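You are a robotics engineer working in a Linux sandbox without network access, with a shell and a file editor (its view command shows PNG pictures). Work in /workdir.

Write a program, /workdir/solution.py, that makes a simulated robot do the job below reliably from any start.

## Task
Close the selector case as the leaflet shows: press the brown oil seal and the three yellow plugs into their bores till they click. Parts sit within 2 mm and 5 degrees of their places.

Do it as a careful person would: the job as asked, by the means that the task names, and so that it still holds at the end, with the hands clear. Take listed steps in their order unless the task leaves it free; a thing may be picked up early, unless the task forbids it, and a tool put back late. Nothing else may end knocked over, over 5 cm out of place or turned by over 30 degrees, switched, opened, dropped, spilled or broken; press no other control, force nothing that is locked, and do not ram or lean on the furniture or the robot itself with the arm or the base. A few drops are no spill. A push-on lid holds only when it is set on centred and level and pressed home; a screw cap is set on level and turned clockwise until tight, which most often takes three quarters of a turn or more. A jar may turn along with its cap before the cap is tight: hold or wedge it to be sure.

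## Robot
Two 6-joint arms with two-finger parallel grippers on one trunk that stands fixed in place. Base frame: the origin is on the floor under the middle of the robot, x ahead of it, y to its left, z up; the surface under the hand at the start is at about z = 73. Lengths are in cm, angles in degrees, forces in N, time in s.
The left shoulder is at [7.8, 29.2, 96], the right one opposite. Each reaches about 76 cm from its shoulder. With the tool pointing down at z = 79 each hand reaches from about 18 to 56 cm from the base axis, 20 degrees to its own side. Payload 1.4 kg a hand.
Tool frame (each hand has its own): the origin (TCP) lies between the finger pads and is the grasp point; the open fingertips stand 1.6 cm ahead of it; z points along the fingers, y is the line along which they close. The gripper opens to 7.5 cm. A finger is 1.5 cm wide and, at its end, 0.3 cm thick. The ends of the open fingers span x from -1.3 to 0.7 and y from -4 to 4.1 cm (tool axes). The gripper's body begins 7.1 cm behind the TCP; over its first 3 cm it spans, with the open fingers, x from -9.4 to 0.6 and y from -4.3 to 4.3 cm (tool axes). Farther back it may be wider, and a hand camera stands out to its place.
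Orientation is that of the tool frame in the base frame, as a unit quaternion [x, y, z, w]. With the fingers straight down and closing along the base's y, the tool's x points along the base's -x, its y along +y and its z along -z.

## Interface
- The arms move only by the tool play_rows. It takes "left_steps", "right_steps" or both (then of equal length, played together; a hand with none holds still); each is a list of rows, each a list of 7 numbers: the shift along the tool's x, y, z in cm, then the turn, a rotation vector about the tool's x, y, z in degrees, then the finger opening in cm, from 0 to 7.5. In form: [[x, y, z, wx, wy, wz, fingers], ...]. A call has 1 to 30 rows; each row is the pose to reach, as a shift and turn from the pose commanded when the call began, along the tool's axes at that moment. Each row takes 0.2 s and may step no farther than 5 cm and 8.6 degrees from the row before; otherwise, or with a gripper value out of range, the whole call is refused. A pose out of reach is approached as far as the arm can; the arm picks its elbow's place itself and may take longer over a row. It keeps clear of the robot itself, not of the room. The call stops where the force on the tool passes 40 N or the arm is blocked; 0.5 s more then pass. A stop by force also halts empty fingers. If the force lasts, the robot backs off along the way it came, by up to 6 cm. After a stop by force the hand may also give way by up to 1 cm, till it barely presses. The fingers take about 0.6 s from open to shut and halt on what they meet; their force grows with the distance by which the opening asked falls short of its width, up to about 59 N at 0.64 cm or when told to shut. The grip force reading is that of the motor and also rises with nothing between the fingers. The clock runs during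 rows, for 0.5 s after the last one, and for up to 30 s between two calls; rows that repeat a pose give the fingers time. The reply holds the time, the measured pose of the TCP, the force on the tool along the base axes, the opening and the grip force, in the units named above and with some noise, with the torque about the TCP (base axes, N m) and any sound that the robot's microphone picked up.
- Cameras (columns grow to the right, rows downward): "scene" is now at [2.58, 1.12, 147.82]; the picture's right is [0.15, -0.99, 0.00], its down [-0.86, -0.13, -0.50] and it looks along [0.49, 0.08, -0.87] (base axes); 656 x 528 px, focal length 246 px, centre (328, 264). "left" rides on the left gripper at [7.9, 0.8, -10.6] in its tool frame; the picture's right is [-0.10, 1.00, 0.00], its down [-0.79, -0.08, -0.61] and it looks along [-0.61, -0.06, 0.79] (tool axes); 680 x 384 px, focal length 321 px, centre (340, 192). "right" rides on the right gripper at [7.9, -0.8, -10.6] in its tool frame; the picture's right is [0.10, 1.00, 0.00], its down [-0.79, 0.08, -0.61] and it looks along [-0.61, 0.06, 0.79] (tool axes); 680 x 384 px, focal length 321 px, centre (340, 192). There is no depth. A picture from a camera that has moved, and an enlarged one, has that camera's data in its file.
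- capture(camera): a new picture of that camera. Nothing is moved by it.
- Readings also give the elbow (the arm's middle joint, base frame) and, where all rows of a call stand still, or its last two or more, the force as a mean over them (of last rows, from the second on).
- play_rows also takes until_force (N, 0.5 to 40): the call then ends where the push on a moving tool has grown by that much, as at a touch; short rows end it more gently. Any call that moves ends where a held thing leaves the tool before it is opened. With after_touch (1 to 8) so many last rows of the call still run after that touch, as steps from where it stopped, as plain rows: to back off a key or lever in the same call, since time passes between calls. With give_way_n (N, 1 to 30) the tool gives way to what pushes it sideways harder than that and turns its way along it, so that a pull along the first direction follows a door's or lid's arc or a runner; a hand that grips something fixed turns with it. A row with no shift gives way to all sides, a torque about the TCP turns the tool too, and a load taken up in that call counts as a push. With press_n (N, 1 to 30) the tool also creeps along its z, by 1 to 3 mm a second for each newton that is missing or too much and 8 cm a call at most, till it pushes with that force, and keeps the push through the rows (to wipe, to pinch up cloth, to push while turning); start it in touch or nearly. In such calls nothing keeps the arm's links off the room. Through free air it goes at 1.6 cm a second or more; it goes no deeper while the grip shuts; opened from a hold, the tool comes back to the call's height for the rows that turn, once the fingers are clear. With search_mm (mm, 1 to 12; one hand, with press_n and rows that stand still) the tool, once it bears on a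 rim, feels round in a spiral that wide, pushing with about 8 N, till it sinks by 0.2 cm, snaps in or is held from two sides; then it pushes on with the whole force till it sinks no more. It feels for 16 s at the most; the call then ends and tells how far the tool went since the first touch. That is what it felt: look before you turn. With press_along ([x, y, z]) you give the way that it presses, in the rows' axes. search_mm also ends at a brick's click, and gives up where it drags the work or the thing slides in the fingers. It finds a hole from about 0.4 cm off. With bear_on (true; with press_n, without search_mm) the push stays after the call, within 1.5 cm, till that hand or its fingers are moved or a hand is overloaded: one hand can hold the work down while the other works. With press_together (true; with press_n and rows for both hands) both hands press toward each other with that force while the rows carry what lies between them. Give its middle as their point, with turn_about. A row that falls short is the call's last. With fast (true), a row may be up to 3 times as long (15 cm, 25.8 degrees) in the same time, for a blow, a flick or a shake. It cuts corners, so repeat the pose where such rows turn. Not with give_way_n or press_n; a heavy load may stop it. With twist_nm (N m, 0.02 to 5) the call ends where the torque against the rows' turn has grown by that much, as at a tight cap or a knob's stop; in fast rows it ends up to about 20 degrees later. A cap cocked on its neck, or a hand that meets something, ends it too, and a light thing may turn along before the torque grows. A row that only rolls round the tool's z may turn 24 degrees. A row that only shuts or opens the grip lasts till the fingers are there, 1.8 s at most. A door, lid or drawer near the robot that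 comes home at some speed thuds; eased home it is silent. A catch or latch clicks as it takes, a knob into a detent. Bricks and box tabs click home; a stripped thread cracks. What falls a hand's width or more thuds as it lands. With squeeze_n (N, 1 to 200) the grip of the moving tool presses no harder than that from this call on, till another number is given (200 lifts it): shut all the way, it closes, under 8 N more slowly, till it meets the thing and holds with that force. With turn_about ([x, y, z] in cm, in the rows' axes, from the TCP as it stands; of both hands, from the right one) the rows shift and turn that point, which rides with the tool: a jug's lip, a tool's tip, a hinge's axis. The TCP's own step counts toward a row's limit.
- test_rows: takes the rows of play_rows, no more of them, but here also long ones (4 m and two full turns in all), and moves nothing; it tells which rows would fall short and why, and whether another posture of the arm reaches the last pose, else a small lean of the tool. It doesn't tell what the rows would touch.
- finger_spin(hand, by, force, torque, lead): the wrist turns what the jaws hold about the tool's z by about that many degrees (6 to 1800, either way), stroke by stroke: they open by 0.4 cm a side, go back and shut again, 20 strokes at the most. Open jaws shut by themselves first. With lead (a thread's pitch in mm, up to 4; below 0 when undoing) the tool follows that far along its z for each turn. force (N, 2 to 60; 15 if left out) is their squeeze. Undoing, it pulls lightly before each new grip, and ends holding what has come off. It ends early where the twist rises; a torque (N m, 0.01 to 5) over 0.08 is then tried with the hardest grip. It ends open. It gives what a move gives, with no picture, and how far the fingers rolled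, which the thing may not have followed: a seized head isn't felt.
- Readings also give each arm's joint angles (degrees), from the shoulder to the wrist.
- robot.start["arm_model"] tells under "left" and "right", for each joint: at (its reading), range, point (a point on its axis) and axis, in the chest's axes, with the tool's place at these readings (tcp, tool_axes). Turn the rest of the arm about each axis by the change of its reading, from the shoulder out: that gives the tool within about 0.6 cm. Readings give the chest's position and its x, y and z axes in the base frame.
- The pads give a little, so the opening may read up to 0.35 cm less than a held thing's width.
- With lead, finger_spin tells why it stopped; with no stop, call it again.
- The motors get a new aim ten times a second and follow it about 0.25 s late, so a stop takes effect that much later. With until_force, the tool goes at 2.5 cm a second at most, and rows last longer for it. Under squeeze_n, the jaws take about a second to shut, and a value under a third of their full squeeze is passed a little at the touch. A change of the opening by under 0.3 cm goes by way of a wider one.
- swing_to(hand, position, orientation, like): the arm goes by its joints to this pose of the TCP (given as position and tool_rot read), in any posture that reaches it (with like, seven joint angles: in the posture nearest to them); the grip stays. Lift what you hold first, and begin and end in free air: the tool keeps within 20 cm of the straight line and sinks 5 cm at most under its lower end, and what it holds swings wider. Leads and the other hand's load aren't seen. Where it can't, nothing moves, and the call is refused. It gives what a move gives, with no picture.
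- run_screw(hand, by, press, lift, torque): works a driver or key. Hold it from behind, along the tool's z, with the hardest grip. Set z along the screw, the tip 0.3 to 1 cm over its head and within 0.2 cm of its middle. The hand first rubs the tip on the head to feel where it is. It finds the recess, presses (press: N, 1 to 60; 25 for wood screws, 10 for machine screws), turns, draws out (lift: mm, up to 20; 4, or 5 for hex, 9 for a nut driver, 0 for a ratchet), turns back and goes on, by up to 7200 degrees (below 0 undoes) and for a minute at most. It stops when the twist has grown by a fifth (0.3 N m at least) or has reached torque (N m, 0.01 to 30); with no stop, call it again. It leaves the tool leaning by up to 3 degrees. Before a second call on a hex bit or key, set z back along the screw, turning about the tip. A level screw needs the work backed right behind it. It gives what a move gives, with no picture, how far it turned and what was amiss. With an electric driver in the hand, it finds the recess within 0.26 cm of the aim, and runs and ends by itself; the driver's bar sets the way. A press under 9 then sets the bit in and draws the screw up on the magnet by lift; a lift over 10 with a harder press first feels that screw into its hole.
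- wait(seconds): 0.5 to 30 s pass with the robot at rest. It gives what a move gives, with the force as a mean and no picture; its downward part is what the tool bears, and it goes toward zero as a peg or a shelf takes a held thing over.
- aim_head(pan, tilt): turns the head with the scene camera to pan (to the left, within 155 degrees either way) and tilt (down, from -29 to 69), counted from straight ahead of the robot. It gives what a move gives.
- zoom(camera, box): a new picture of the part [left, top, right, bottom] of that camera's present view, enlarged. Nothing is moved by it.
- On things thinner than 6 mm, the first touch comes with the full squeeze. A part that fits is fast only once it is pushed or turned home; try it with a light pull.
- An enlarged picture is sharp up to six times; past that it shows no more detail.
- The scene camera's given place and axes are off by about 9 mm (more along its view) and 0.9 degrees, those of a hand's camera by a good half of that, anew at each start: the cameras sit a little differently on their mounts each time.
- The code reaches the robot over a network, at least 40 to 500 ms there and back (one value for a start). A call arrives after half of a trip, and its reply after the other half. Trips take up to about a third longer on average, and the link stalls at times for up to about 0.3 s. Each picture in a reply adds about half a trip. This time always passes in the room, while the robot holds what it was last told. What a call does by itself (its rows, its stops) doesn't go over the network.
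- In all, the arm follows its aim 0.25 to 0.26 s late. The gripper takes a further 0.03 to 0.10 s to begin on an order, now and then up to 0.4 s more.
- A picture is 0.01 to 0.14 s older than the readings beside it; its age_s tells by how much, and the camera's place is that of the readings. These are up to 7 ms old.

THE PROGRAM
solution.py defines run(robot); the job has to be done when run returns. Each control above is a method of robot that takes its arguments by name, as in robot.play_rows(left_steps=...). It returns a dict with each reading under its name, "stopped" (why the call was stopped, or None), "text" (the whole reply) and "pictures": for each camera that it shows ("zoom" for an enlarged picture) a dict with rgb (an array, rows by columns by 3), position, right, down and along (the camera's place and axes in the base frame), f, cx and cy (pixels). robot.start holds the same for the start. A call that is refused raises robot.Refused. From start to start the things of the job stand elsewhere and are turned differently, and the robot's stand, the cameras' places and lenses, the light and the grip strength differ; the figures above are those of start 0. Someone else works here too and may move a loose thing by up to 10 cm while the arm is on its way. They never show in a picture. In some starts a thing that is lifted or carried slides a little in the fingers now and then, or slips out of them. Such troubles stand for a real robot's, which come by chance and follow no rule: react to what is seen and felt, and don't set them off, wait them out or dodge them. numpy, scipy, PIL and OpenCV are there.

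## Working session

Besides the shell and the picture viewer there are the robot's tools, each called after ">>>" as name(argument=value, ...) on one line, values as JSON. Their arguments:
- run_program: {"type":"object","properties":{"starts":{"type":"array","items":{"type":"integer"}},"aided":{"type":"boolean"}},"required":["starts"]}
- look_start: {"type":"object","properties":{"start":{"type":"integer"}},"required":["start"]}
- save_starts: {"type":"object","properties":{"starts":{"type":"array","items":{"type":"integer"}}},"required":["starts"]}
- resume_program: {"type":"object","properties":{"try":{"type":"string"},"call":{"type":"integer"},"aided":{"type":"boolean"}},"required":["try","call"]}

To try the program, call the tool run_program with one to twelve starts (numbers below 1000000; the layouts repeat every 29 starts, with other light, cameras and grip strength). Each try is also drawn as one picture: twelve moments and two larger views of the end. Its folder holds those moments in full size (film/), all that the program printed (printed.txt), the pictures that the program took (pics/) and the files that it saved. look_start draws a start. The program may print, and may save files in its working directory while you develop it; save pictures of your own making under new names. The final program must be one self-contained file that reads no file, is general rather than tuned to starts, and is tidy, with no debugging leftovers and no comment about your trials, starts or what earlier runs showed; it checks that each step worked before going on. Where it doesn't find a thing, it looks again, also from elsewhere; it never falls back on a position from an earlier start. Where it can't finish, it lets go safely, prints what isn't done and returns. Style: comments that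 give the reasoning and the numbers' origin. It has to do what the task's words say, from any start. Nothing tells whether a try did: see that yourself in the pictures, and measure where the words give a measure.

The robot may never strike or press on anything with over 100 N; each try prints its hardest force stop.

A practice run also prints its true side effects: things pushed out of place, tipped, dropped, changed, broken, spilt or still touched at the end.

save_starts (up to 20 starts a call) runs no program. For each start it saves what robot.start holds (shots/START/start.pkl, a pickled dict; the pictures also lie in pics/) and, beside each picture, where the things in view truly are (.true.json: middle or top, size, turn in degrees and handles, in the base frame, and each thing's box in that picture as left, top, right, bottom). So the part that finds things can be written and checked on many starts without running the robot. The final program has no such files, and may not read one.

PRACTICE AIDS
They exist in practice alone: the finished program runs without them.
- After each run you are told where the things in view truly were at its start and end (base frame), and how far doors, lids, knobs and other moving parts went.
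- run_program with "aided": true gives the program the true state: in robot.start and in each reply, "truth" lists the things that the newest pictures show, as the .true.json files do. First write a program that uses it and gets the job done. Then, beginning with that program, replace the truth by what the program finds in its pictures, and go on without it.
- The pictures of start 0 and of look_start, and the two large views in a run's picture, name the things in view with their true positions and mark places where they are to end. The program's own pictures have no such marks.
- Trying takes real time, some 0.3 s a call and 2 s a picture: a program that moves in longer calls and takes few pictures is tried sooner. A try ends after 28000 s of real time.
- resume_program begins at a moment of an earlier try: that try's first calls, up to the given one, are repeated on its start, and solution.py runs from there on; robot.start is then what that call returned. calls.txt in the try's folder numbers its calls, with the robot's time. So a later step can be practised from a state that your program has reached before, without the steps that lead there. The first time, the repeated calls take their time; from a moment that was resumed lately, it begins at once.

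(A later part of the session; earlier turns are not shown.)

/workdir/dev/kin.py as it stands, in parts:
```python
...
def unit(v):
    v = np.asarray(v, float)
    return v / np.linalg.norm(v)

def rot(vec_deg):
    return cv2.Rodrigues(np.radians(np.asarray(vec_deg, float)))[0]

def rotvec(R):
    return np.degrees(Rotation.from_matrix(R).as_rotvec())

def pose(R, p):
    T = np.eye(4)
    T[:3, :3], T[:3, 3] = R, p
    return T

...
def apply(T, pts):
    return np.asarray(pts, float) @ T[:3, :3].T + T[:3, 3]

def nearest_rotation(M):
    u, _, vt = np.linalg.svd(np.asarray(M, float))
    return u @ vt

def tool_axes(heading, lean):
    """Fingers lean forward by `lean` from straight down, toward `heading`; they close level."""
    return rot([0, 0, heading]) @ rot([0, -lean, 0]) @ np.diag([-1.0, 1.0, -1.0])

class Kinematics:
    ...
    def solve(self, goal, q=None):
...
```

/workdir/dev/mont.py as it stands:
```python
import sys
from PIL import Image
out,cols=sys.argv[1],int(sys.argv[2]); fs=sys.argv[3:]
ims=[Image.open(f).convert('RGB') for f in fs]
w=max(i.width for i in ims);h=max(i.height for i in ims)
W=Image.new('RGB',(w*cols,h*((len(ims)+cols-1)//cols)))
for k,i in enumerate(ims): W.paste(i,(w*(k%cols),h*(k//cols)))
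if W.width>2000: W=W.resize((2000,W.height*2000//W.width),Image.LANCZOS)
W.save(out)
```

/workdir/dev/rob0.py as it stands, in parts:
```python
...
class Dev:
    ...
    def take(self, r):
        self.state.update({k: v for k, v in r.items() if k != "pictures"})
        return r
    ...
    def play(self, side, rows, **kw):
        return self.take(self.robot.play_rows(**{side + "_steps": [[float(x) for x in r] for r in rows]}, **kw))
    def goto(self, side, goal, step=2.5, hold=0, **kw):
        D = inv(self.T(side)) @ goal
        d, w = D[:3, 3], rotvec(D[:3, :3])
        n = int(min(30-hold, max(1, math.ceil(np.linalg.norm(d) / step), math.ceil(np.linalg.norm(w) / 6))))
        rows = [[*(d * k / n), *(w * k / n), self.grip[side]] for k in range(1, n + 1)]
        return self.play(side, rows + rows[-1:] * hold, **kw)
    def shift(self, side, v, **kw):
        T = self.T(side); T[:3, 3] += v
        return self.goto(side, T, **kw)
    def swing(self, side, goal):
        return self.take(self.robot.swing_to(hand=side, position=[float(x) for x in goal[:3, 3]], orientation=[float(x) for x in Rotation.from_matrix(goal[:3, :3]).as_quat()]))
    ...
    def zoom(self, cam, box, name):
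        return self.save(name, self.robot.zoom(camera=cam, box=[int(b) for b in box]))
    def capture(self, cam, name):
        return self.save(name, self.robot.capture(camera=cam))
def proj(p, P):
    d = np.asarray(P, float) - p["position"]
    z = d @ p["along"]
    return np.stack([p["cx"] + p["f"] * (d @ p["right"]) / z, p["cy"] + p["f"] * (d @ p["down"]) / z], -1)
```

View /workdir/pics/z.png

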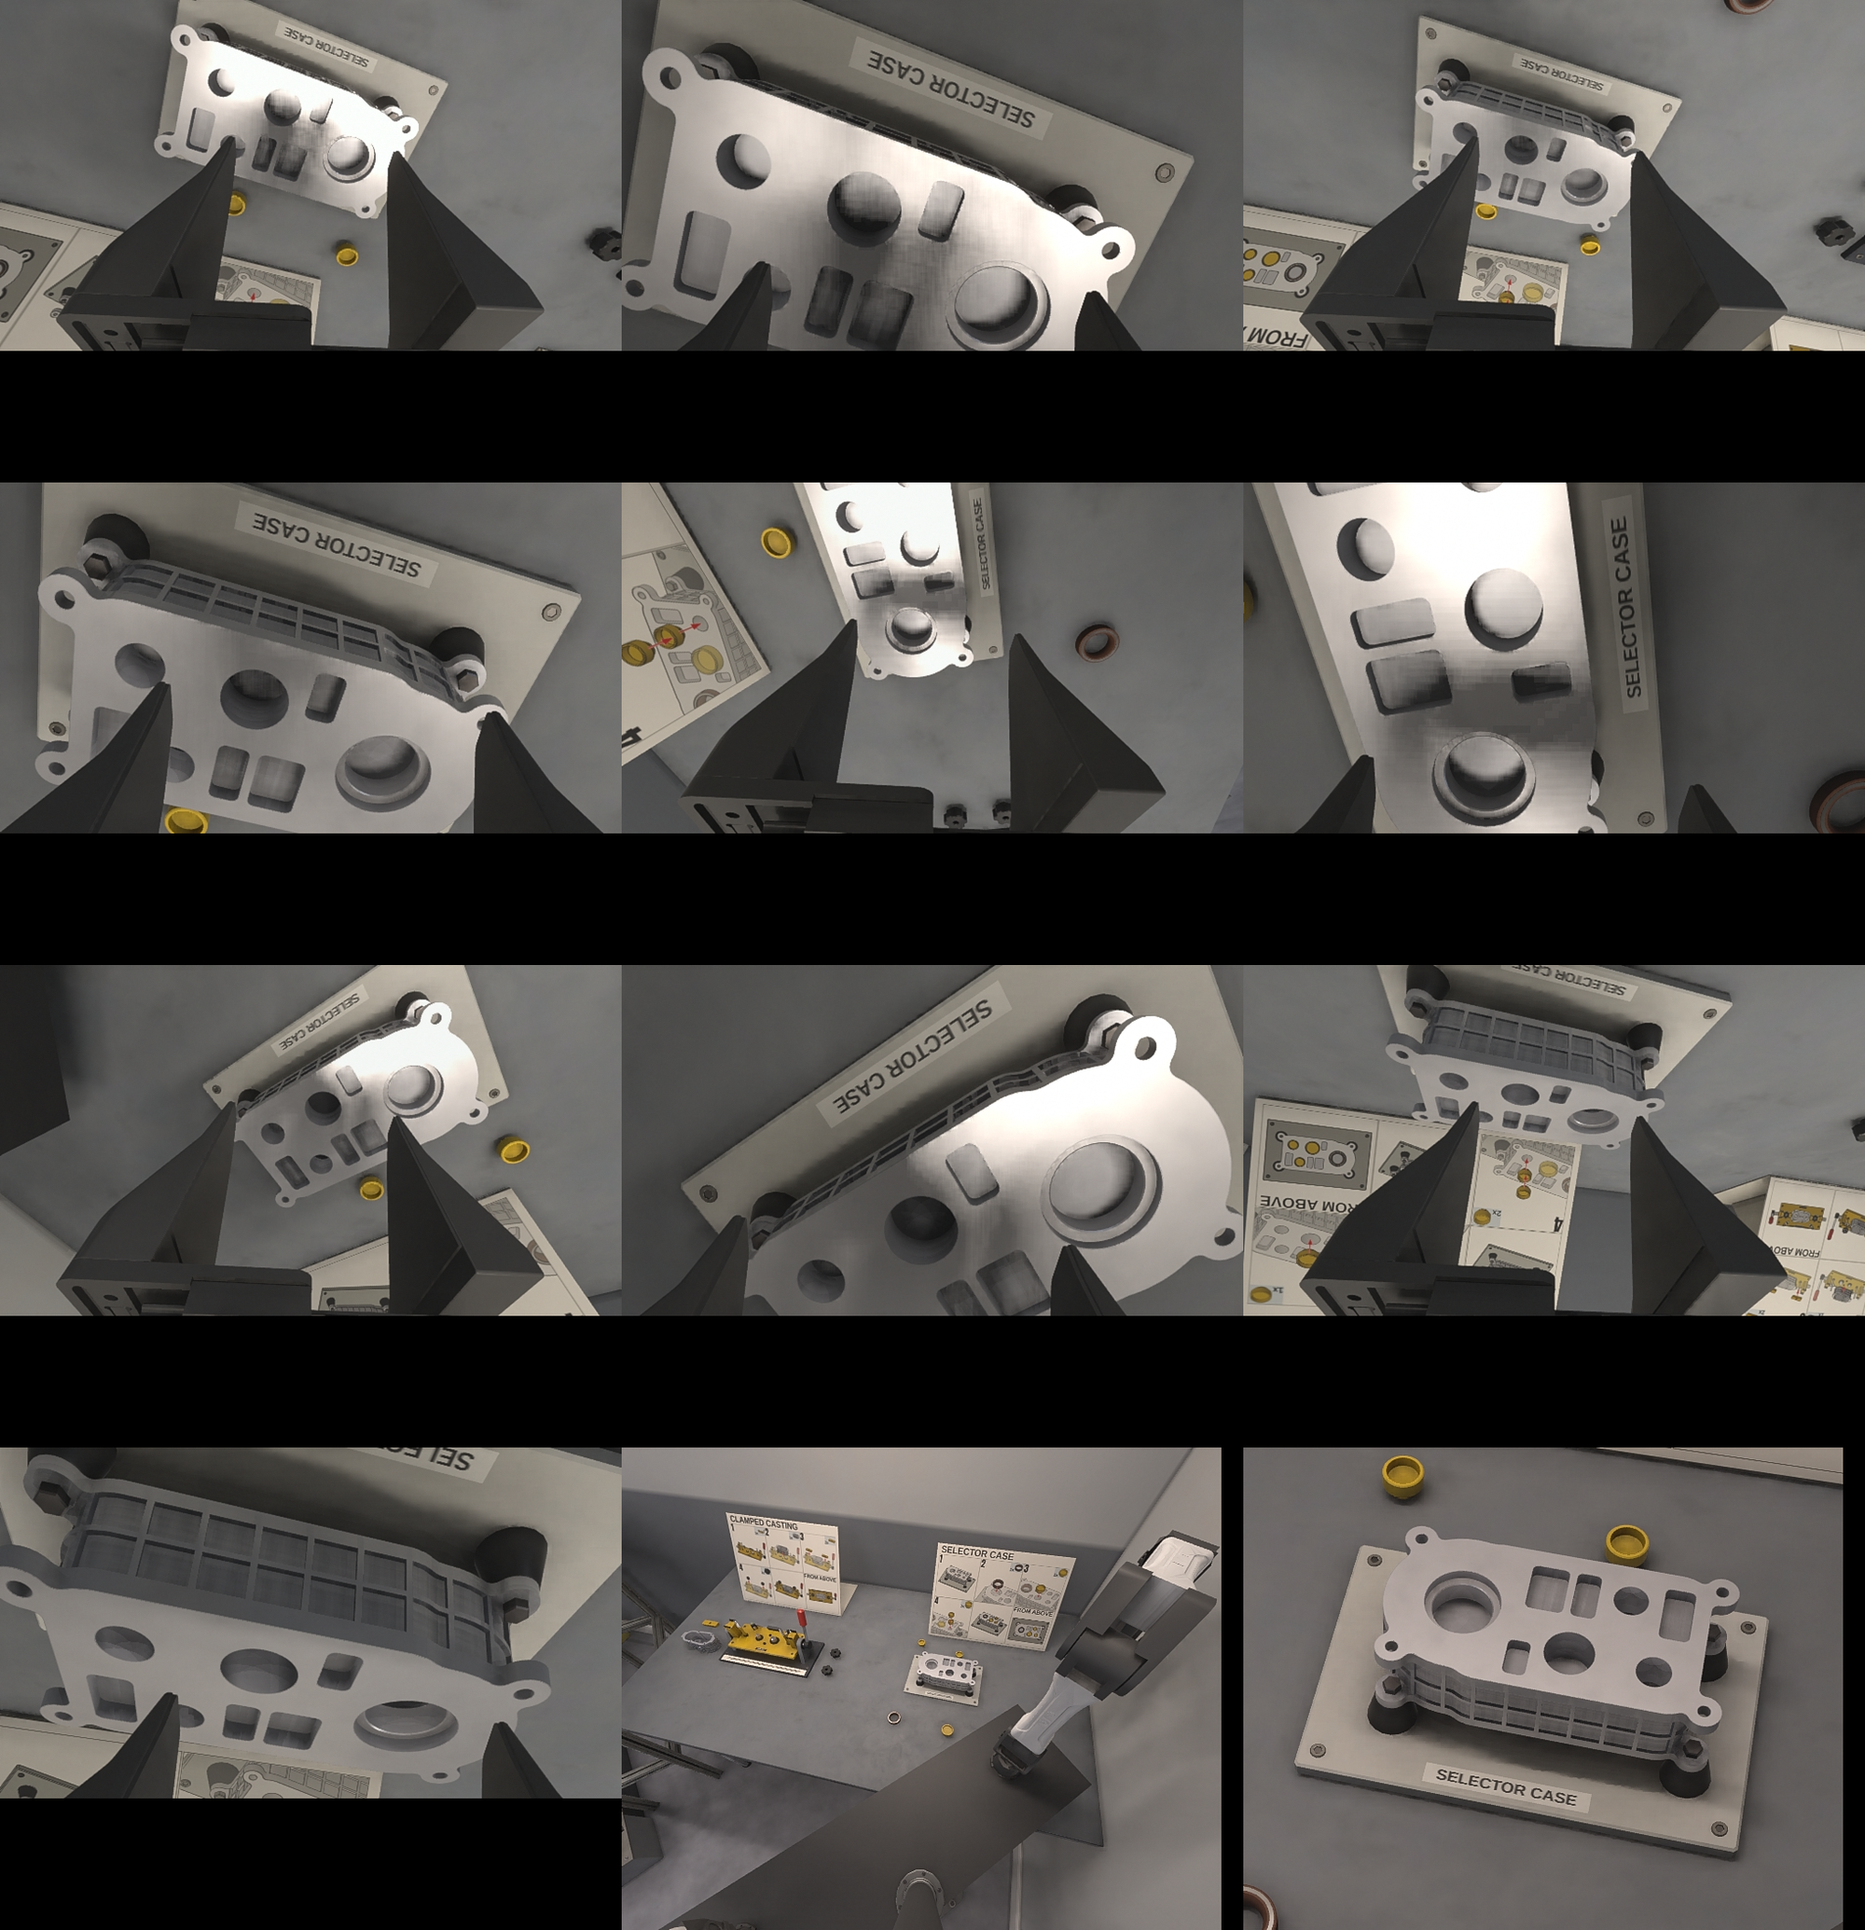

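```bash
cd /workdir/dev; cat > t4.py <<'EOF'
from kin import *
import pickle
exec(open('rob0.py').read())
p,st=pickle.load(open('../runs/003_start5/s1.pkl','rb'))
def rect(p,C,yaw,z,sc=50,W=26,H=18):
    xs=(np.arange(W*sc)-W*sc/2)/sc; ys=-(np.arange(H*sc)-H*sc/2)/sc
    X,Y=np.meshgrid(xs,ys)
    ex=np.array([math.cos(yaw),math.sin(yaw),0]); ey=np.array([-ex[1],ex[0],0])
    P=np.array([C[0],C[1],z])+X[...,None]*ex+Y[...,None]*ey
    uv=proj(p,P).astype(np.float32)
    im=cv2.remap(p['rgb'],uv[...,0]-.5,uv[...,1]-.5,cv2.INTER_CUBIC)
    for x in range(-W//2,W//2+1):
        cv2.line(im,(int((x+W/2)*sc),0),(int((x+W/2)*sc),12),(255,0,0)); cv2.putText(im,str(x),(int((x+W/2)*sc)-6,25),0,.4,(255,0,0))
    for y in range(-H//2,H//2+1):
        cv2.line(im,(0,int((H/2-y)*sc)),(12,int((H/2-y)*sc)),(255,0,0)); cv2.putText(im,str(y),(14,int((H/2-y)*sc)+4),0,.4,(255,0,0))
    return im
cv2.imwrite('../pics/r1.png',rect(p,(36.5,-33.5),math.radians(-135),81)[...,::-1])
cv2.imwrite('../pics/r2.png',rect(p,(36.5,-33.5),math.radians(-135),73.8)[...,::-1])
EOF
python3 t4.py
```

```text
(no output)
```

View /workdir/pics/r1.png

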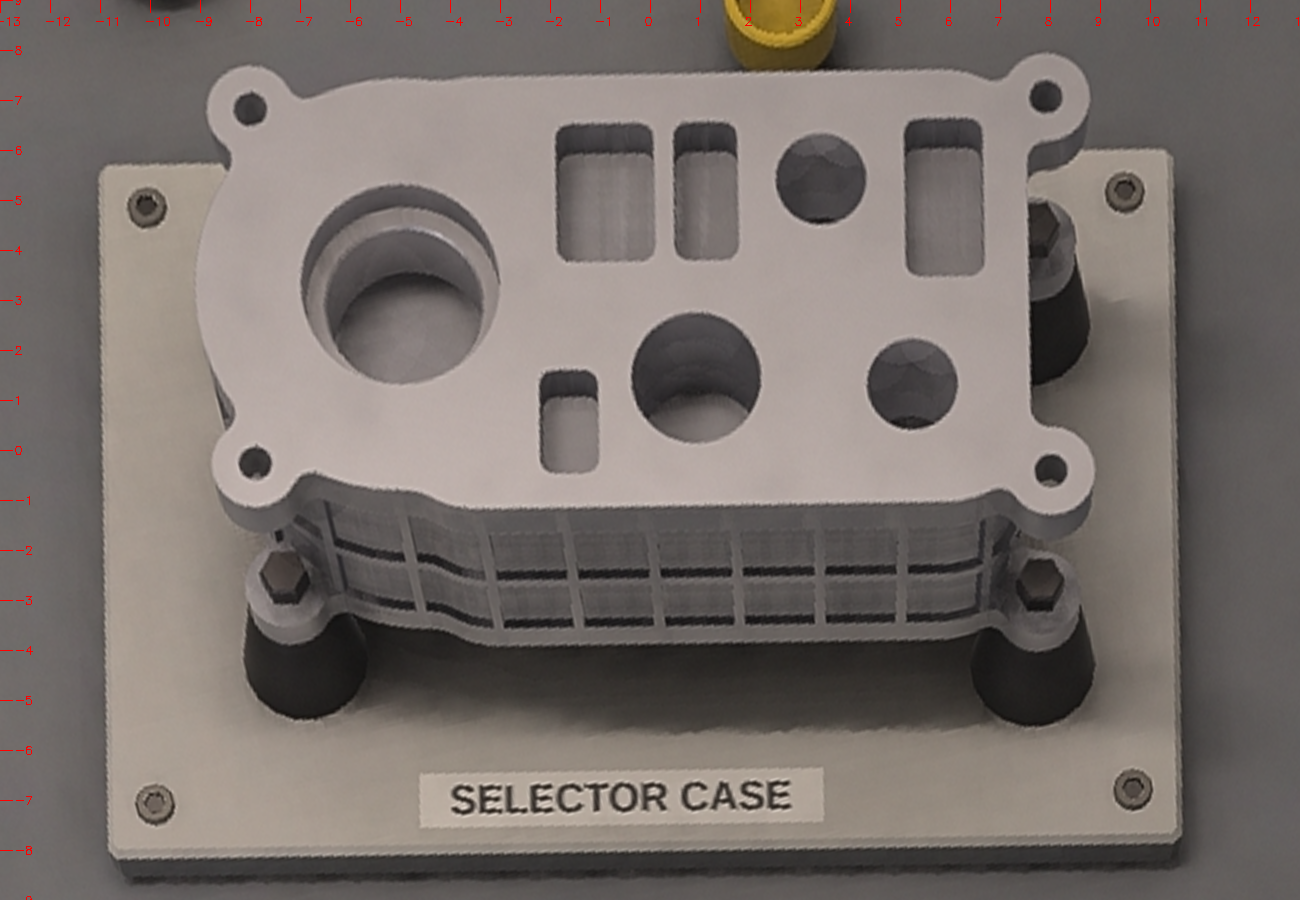

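View /workdir/pics/r2.png

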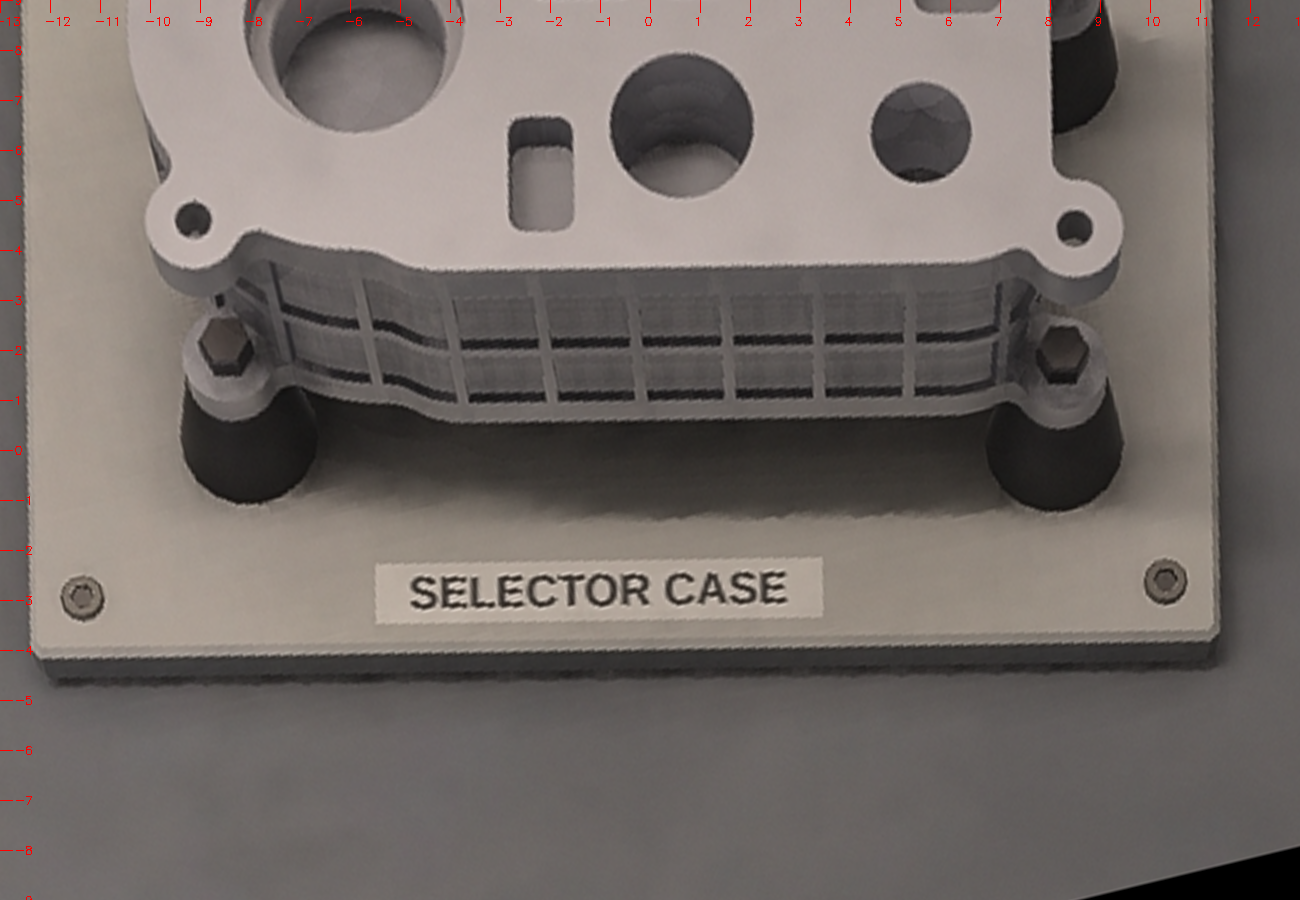

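```bash
cd /workdir/dev; cat > vis0.py <<'EOF'
from kin import *
import pickle
from scipy.ndimage import map_coordinates

class View:
    def __init__(self, p):
        self.rgb = np.asarray(p["rgb"])
        self.f, self.c = float(p["f"]), np.array([p["cx"], p["cy"]], float) - 0.5
        self.T = pose(nearest_rotation(np.array([p["right"], p["down"], p["along"]]).T), p["position"])
        self.grey = cv2.cvtColor(self.rgb, cv2.COLOR_RGB2GRAY).astype(np.float32)
    def project(self, P):
        return self.c + self.f * P[..., :2] / P[..., 2:]

def circle(x, y, z, r, a0=0, a1=360, ds=0.12):
    n = max(8, int(math.radians(a1 - a0) * r / ds))
    a = np.radians(a0 + (np.arange(n) + .5) / n * (a1 - a0))
    return np.c_[x + r * np.cos(a), y + r * np.sin(a), np.full(n, z)], np.c_[-np.sin(a), np.cos(a), np.zeros(n)]

def line(a, b, ds=0.12, n=None):
    a, b = np.array(a, float), np.array(b, float)
    n = n or max(2, int(np.linalg.norm(b - a) / ds))
    return a + ((np.arange(n) + .5) / n)[:, None] * (b - a), np.tile(unit(b - a), (n, 1))

def normals(view, T, P, t):
    uv = view.project(apply(T, P))
    d = view.project(apply(T, P + 0.01 * t)) - uv
    d /= np.linalg.norm(d, axis=1)[:, None]
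    return uv, np.c_[d[:, 1], -d[:, 0]]

def find_edges(img, uv, n, reach, near=0.6):
    s = np.arange(-reach - 1, reach + 1.01, 0.5)
    t = np.c_[-n[:, 1], n[:, 0]]
    prof = 0
    for k in (-1.5, 0, 1.5):
        q = uv[:, None] + s[None, :, None] * n[:, None] + k * t[:, None]
        prof = prof + map_coordinates(img, [q[..., 1], q[..., 0]], order=1, mode="nearest") / 3
    g = np.abs(prof[:, 3:] + prof[:, 2:-1] - prof[:, 1:-2] - prof[:, :-3]) / 2
    s = (s[1:-2] + s[2:-1]) / 2
    peak = (g[:, 1:-1] >= g[:, :-2]) & (g[:, 1:-1] >= g[:, 2:])
    sc = np.where(peak, np.sqrt(g[:, 1:-1]) * np.exp(-0.5 * (s[1:-1] / (near * reach)) ** 2), 0)
    k = sc.argmax(1) + 1
    i = np.arange(len(k))
    a, b, c = g[i, k - 1], g[i, k], g[i, k + 1]
    off = s[k] + 0.25 * (a - c) / np.minimum(a - 2 * b + c, -1e-6)
    h, w = img.shape
    ok = (uv[:, 0] > reach) & (uv[:, 0] < w - reach) & (uv[:, 1] > reach) & (uv[:, 1] < h - reach) & (sc.max(1) > 0)
    return off, np.where(ok, b, 0)

def moved(T, x):
    return T @ pose(rot(x[3:]), x[:3])

def fit(view, T, P, t, reaches=(12, 8, 5, 3, 2), thr=2.5):
    img = cv2.GaussianBlur(view.grey, (0, 0), 0.8)
    for reach in reaches:
        uv, n = normals(view, T, P, t)
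        off, st = find_edges(img, uv, n, reach)
        ok = st > thr
        tgt = uv + off[:, None] * n
        res = lambda x: np.sum((view.project(apply(moved(T, x), P[ok])) - tgt[ok]) * n[ok], 1)
        r = least_squares(res, np.zeros(6), loss="cauchy", f_scale=max(0.4, reach / 6))
        T = moved(T, r.x)
    return T, np.mean(np.abs(r.fun) < 0.7) * ok.mean(), np.median(np.abs(r.fun))

def draw(view, T, P, name=None, scale=2, col=(255, 0, 0), im=None):
    if im is None: im = cv2.resize(view.rgb, None, fx=scale, fy=scale, interpolation=cv2.INTER_CUBIC)
    for u in (view.project(apply(T, P)) + .5) * scale - .5:
        if np.all(np.abs(u) < 1e4): cv2.circle(im, (int(round(u[0] * 16)), int(round(u[1] * 16))), 12, col, -1, cv2.LINE_AA, 4)
    if name: cv2.imwrite(name, im[..., ::-1])
    return im
EOF
cat > ba.py <<'EOF'
from vis0 import *
# first guess read from the rectified picture
a=math.radians(0.85); Rm=np.array([[math.cos(a),math.sin(a)],[-math.sin(a),math.cos(a)]])
def m(u,v): return Rm@np.array([(u-650)/50,(285-v)/50])
M={}
for k,(u,v,r) in dict(seal=(401,284,99),wide=(696,377,64.5),n1=(821,179,45),n2=(912,384,45),l1=(250,109,16.5),l2=(1045,97,16.5),l3=(255,463,16.5),l4=(1051,470,16.5)).items():
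    M[k]=[*m(u,v),r/50]
for k,(u0,v0,u1,v1) in dict(p1=(556,124,656,261),p2=(674,122,740,259),p3=(905,118,985,275),p4=(540,370,599,473)).items():
    A=m(u0,v0);B=m(u1,v1); M[k]=[A[0],B[0],B[1],A[1]]
M['lug']=[0.87]; M['far']=[m(700,73)[1]]; M['near']=[m(700,503)[1]]; M['right']=[m(1030,300)[0]]; M['left']=[-4.97,0.07,4.1]
M['plate']=[-11.9,11.9,-7.5,7.5,-7.3]; M['screw']=[10.85,6.5,0.42,-7.2]
def build(M):
    L=[]
    for k in ('seal','wide','n1','n2','l1','l2','l3','l4'):
        x,y,r=M[k]; n=dict(seal=100,wide=70,n1=50,n2=50).get(k,20)
        L.append(circle(x,y,0,r,ds=2*math.pi*r/(n+.5)))
    for k,a0 in (('l1',30),('l2',-60),('l3',140),('l4',-130)):
        L.append(circle(M[k][0],M[k][1],0,M['lug'][0],a0,a0+190,ds=math.radians(190)*M['lug'][0]/25.5))
    for k in ('p1','p2','p3','p4'):
        x0,x1,y0,y1=M[k]; c=.35
        L+=[line((x0+c,y0,0),(x1-c,y0,0),n=8),line((x1,y0+c,0),(x1,y1-c,0),n=16),line((x1-c,y1,0),(x0+c,y1,0),n=8),line((x0,y1-c,0),(x0,y0+c,0),n=16)]
    L+=[line((-3.2,M['near'][0],0),(6,M['near'][0],0),n=60),line((6,M['far'][0],0),(-3.2,M['far'][0],0),n=60),line((M['right'][0],-2.5,0),(M['right'][0],2.4,0),n=30)]
    x,y,r=M['left']; L.append(circle(x,y,0,r,150,210,ds=math.radians(60)*r/30.5))
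    x,y,r,z=M['screw']
    for sx in (-1,1):
        for sy in (-1,1): L.append(circle(M['off'][0]+sx*x,M['off'][1]+sy*y,z,r,ds=2*math.pi*r/16.5))
    return np.vstack([l[0] for l in L]),np.vstack([l[1] for l in L])
M['off']=[0,0]; del M['plate']
if __name__=='__main__':
    P,t=build(M)
    s=1.056; 
    def mp(tile,u,v): return (u*s*680*3/2000-680*(tile%3), v*s*680*3/2000-528*(tile//3))
    cor={'z0':(1,dict(l4=(680,79),l3=(1128,247),n2=(755,163),wide=(877,211),seal=(1013,313),l2=(645,293))),
         'z1':(3,dict(l4=(65,609),n2=(142,675),wide=(259,710),seal=(389,784),l2=(57,780))),
         'z2':(5,dict(n1=(1387,556),wide=(1527,617),seal=(1507,788),l3=(1610,845))),
         'z3':(7,dict(l3=(1161,1064),l1=(1243,1255),seal=(1118,1209),wide=(935,1250),n2=(834,1301))),
         'z4':(9,dict(l4=(20,1613),n2=(126,1669),wide=(262,1697),seal=(412,1748),l3=(534,1720),l1=(447,1803),l2=(62,1743))),
         'v0':(0,dict(l4=(187,40),l3=(414,130),n2=(225,83),wide=(287,108),seal=(356,160),l2=(168,148),l1=(374,212))),
         'v3':(6,dict(l3=(445,1033),l1=(483,1131),seal=(420,1105),wide=(328,1125),n2=(277,1151),l2=(290,1218))),
         's1':(11,dict(l1=(1444,1562),l2=(1747,1617),l3=(1413,1672),l4=(1729,1738),seal=(1485,1628),wide=(1593,1679)))}
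    V=[];ims=[]
    for k,(tile,c) in cor.items():
        v=View(pickle.load(open(f'../runs/003_start5/{k}.pkl','rb'))[0])
        ob=np.array([[*M[n][:2],0] for n in c]); im=np.array([mp(tile,*u) for u in c.values()])
        K=np.array([[v.f,0,v.c[0]],[0,v.f,v.c[1]],[0,0,1]])
        _,rv,tv=cv2.solvePnP(ob,im,K,None,flags=cv2.SOLVEPNP_IPPE)
        T=pose(cv2.Rodrigues(rv)[0],tv.ravel())
        top=P[:,2]==0
        T,q,e=fit(v,T,P[top],t[top],(6,4,3,2))
        W=v.T@T
        print(k,q,e,W[:3,3].round(2),rotvec(W[:3,:3]@rot([0,0,135])).round(2))
        V.append([v,T]); draw(v,T,P,f'/tmp/{k}.png',1)
    pickle.dump((V,M),open('ba0.pkl','wb'))
EOF
python3 ba.py; python3 mont.py ../pics/z.png 3 /tmp/z?.png /tmp/v?.png /tmp/s1.png
```

```text
z0 0.5437956204379562 0.44388437441184114 [ 38.54 -37.25  81.16] [-0.74 -0.89 -2.67]
z1 0.7335766423357665 0.22542182671930966 [ 39.03 -37.25  81.4 ] [-0.5  -2.33 -2.23]
z2 0.475669099756691 0.2800377008094488 [ 38.48 -37.09  81.17] [-0.75 -1.44 -1.83]
z3 0.43795620437956206 0.33509042833340935 [ 39.15 -37.66  81.39] [-0.93 -1.65 -2.82]
z4 0.8114355231143552 0.2586055949310948 [ 38.82 -36.68  81.57] [ 1.09 -2.94 -1.57]
v0 0.7506082725060828 0.22479704695376337 [ 38.49 -37.23  81.16] [-0.71 -0.75 -2.9 ]
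v3 0.8503649635036495 0.16584393040045364 [ 39.1  -37.67  81.35] [-0.26 -1.43 -2.89]
s1 0.9841849148418491 0.19348054047447066 [ 38.82 -35.8   81.03] [-0.11 -0.16  0.88]
```

View /workdir/pics/z.png

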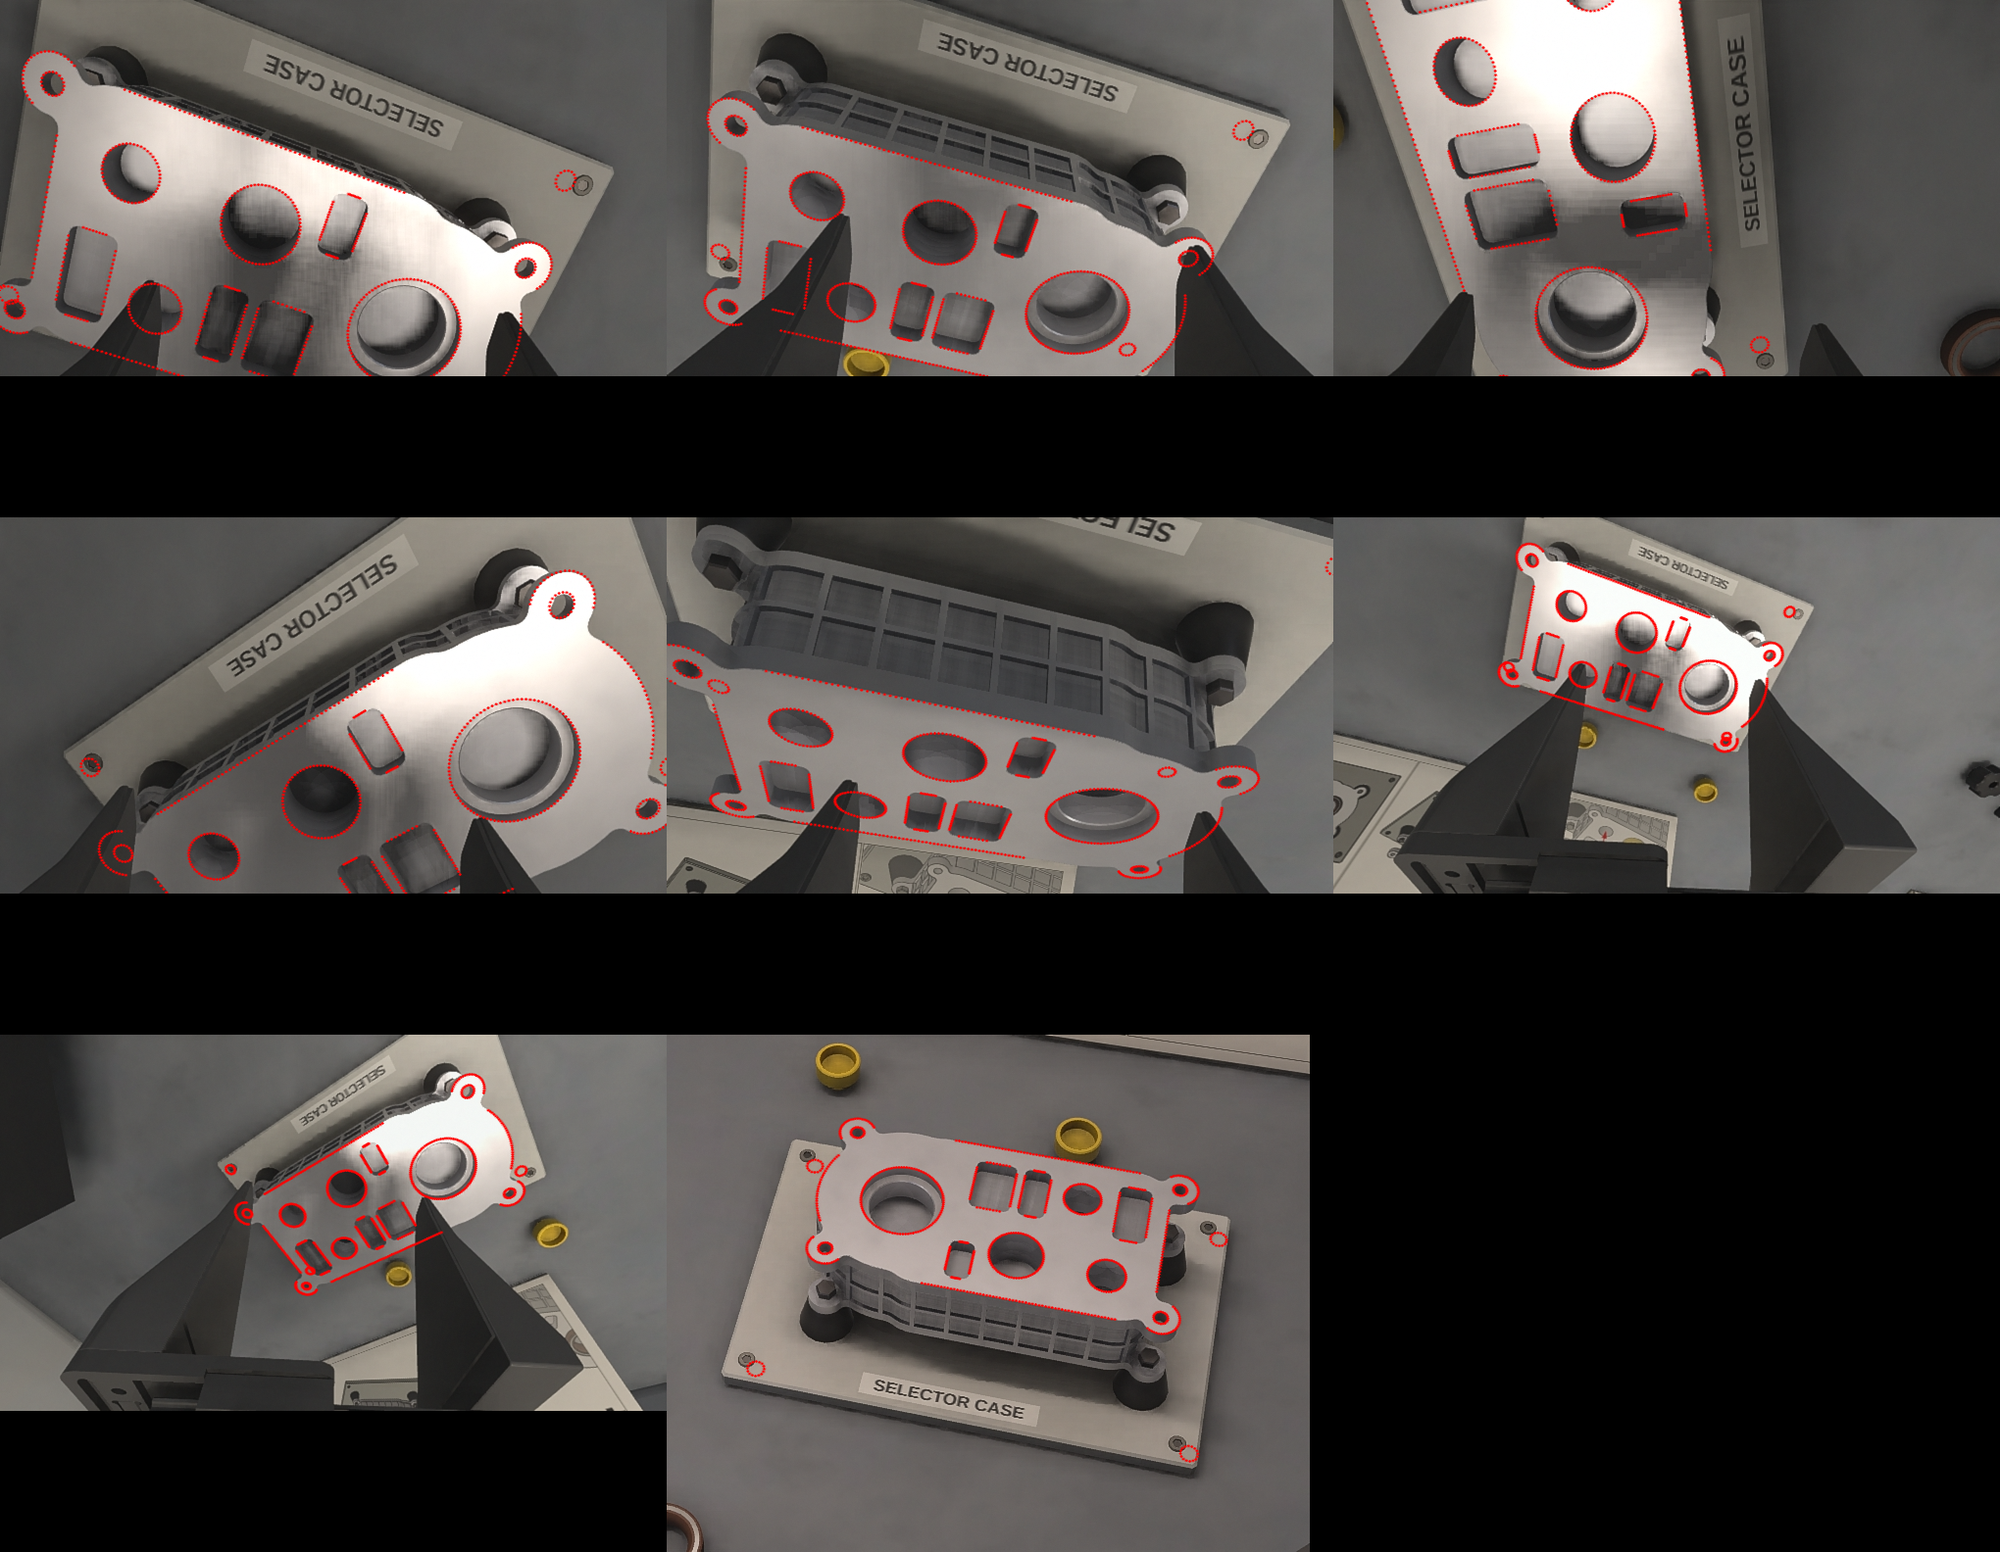

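```bash
cd /workdir/dev; cat > ba2.py <<'EOF'
from ba import *
import sys
V,M=pickle.load(open('ba0.pkl','rb'))
M['off']=[-0.62,0.0]; M['screw'][1]=6.65
keys=list(M); sizes=[len(M[k]) for k in keys]
def unpack(x):
    o={};i=0
    for k,n in zip(keys,sizes): o[k]=list(x[i:i+n]); i+=n
    return o
x0=np.concatenate([M[k] for k in keys]); xi=x0.copy(); nm=len(x0)
for it,reach in enumerate((5,4,3,2,2)):
    P,t=build(unpack(x0)); obs=[]
    for v,T in V:
        img=cv2.GaussianBlur(v.grey,(0,0),0.8)
        uv,n=normals(v,T,P,t); off,st=find_edges(img,uv,n,reach); ok=st>3
        obs.append((ok,(uv+off[:,None]*n)[ok],n[ok]))
    def res(x):
        m=unpack(x[:nm]); P,_=build(m); R=[]
        for i,((v,T),(ok,tg,n)) in enumerate(zip(V,obs)):
            R.append(np.sum((v.project(apply(moved(T,x[nm+6*i:nm+6*i+6]),P[ok]))-tg)*n,1))
        R.append((x[:nm]-xi)*1.0)
        return np.concatenate(R)
    r=least_squares(res,np.r_[x0,np.zeros(6*len(V))],loss='cauchy',f_scale=max(.3,reach/6),max_nfev=15,diff_step=None)
    x0=r.x[:nm]
    for i in range(len(V)): V[i][1]=moved(V[i][1],r.x[nm+6*i:nm+6*i+6])
    print(np.median(np.abs(r.fun)))
M=unpack(x0)
for k in M: print(k,np.round(M[k],3))
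pickle.dump((V,M),open('ba1.pkl','wb'))
P,t=build(M)
for i,(v,T) in enumerate(V):
    W=v.T@T; print(W[:3,3].round(2),rotvec(W[:3,:3]@rot([0,0,135])).round(2)); draw(v,T,P,f'/tmp/b{i}.png',1)
EOF
time python3 ba2.py; python3 mont.py ../pics/z.png 2 /tmp/b[0137].png
```

```text
0.12738300424476665
0.12772856374510383
0.12120829147334108
0.11535906394135113
0.1154611129487138
seal [-4.969  0.1    1.981]
wide [ 0.9   -1.853  1.294]
n1 [3.444 2.055 0.9  ]
n2 [ 5.205 -2.054  0.903]
l1 [-7.895  3.631  0.32 ]
l2 [7.947 3.614 0.319]
l3 [-7.914 -3.41   0.319]
l4 [ 7.946 -3.818  0.325]
p1 [-1.839  0.126  0.486  3.233]
p2 [0.511 1.788 0.483 3.231]
p3 [5.1   6.678 0.083 3.224]
p4 [-2.237 -1.057 -3.716 -1.657]
lug [0.871]
far [4.204]
near [-4.397]
right [7.551]
left [-4.948  0.098  4.115]
screw [11.148  6.646  0.451 -7.304]
off [-0.555  0.086]
[ 38.54 -37.25  81.21] [-0.8  -0.84 -2.66]
[ 39.02 -37.24  81.43] [-0.58 -2.19 -2.26]
[ 38.48 -37.1   81.18] [-0.62 -1.71 -1.66]
[ 39.16 -37.64  81.41] [-0.86 -1.44 -2.81]
[ 38.79 -36.65  81.6 ] [ 1.01 -2.83 -1.68]
[ 38.47 -37.22  81.23] [-0.81 -0.8  -2.83]
[ 39.1  -37.65  81.39] [-0.47 -1.39 -2.86]
[ 38.71 -35.71  81.24] [-0.18 -0.    0.86]
real	0m35.192s
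user	0m44.483s
sys	0m0.672s
```

View /workdir/pics/z.png

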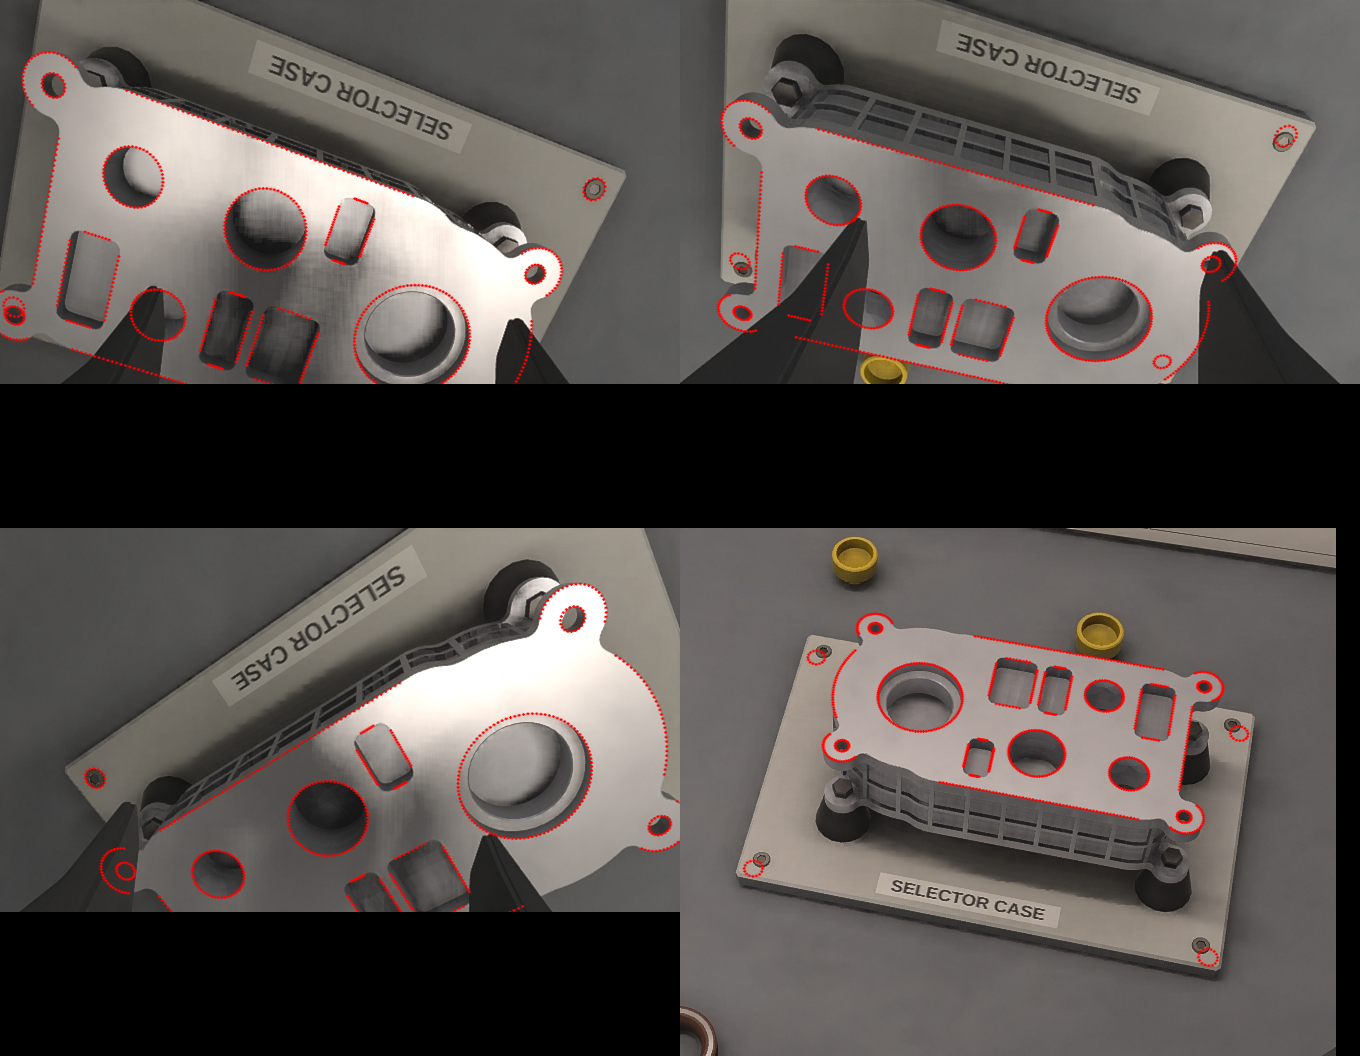

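```bash
cd /workdir/dev; cat > t5.py <<'EOF'
from ba import *
V,M=pickle.load(open('ba1.pkl','rb'))
def tri(obs):
    def res(P): return np.concatenate([V[i][0].project(apply(V[i][1],P))+.5-np.array(u) for i,u in obs])
    r=least_squares(res,[0,0,-7.]); return r.x.round(2), r.fun.round(1)
print(tri([(0,(594,189)),(1,(1284-680,141)),(7,(761-680,860-528))]))
print(tri([(3,(94,778-528)),(7,(1200-680,945-528))]))
print(tri([(1,(742-680,269)),(7,(1232-680,725-528))]))
# plate corners
print(tri([(0,(626,172)),(1,(1316-680,123)),(7,(737-680,874-528))]))
print(tri([(3,(66,770-528)),(7,(1219-680,968-528))]))
EOF
python3 t5.py
```

```text
(array([-11.27,  -6.56,  -6.37]), array([ 0.3, -0.1, -0.2,  0.4,  0.1,  0.4]))
(array([10.02, -6.65, -6.17]), array([-0.1,  0.3, -0.3,  0.2]))
(array([10.05,  6.19, -6.01]), array([-0.1,  0.3, -0. ,  0.4]))
(array([-12.19,  -7.6 ,  -6.41]), array([ 0.2, -0.1,  0.2,  1.1,  0.5,  1.1]))
(array([11.04, -7.53, -6.47]), array([-0.3,  1. , -0.9,  0.7]))
```

```bash
cd /workdir/dev; cat > e2.py <<'EOF'

def run(robot):
    D = Dev(robot)
    tr = {t["name"]: np.array(t["centre"]) for t in robot.start["truth"]}
    tr["narrow bore plug"] = np.array([37.3, -1.7, 73.8])
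    D.swing("left", pose(tool_axes(20, 0), [26, 38, 100]))
    D.swing("right", pose(tool_axes(-20, 0), [26, -38, 100]))
    p = D.capture("scene", "s0")
    D.zoom("scene", [164, 100, 492, 364], "s1")
    u, v = proj(p, [52.5, 2, 78])
    D.zoom("scene", [u - 55, v - 44, u + 55, v + 44], "s2")
    for side in ("left", "right"):
        for g in (7.5, 4.0, 0.0):
            D.grip[side] = g
            D.play(side, [[0] * 6 + [g]] * 5)
            D.zoom(side, [227, 120, 453, 248], f"f_{side}_{g}")
            D.capture(side, f"F_{side}_{g}")
        D.grip[side] = 7.5
        D.play(side, [[0] * 6 + [7.5]] * 5)
    for side, name in (("left", "oil seal"), ("left", "wide bore plug"), ("right", "narrow bore plug")):
        P = tr[name]
        h = math.degrees(math.atan2(P[1] - (30 if side == "left" else -30), P[0] - 6))
        for k, (lean, dz, back) in enumerate(((28, 12, 6), (10, 5, 1), (28, 4, 1), (40, 4.5, 0))):
            R = tool_axes(h, lean)
            goal = pose(R, P + [0, 0, dz] - back * rot([0, 0, h])[:, 0])
            if D.kin[side].solve(goal) is None: continue
            if k == 0: D.swing(side, goal)
            else: D.goto(side, goal)
            p = D.capture(side, f"p_{name[:4]}_{k}")
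            u, v = proj(p, P)
            v = max(v, 48)
            D.zoom(side, [u - 85, v - 48, u + 85, v + 48], f"P_{name[:4]}_{k}")
        D.shift(side, [0, 0, 14])
        if name != "oil seal": D.swing(side, pose(tool_axes(0, 0), [26, 38 if side == "left" else -38, 100]))
    side = "right"
    goal = pose(tool_axes(33, 28), [50.5, 0.5, 85.5])
    D.swing(side, pose(goal[:3, :3], goal[:3, 3] + [-2, -1, 6]))
    D.grip[side] = 3.4
    D.goto(side, goal)
    log = []
    def step(v, tag, pic=True):
        R = goal[:3, :3]
        r = D.play(side, [[*(R.T @ np.array(v, float)), 0, 0, 0, 3.4]])
        print(tag, v, r["time"], r["right_position"], r["right_joint angles"], r["right_ft_force"])
        if pic: D.zoom(side, [113, 20, 567, 276], f"st_{len(log):03d}"); log.append(v)
    for k in range(4):
        r = D.take(robot.wait(seconds=1)); print("wait", r["time"], r["right_position"], r["right_joint angles"], r["right_ft_force"])
    for ax in range(3):
        e = np.eye(3)[ax]
        for s in [1] * 5 + [-1] * 10 + [1] * 5:
            step((0.2 * s * e).tolist(), "step")
    for k in range(4):
        r = D.take(robot.wait(seconds=2)); print("wait", r["time"], r["right_position"], r["right_joint angles"], r["right_ft_force"])
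    D.shift(side, [0, 0, 8])
EOF
cat kin.py rob0.py e2.py > ../solution.py
```

```text
(no output)
```

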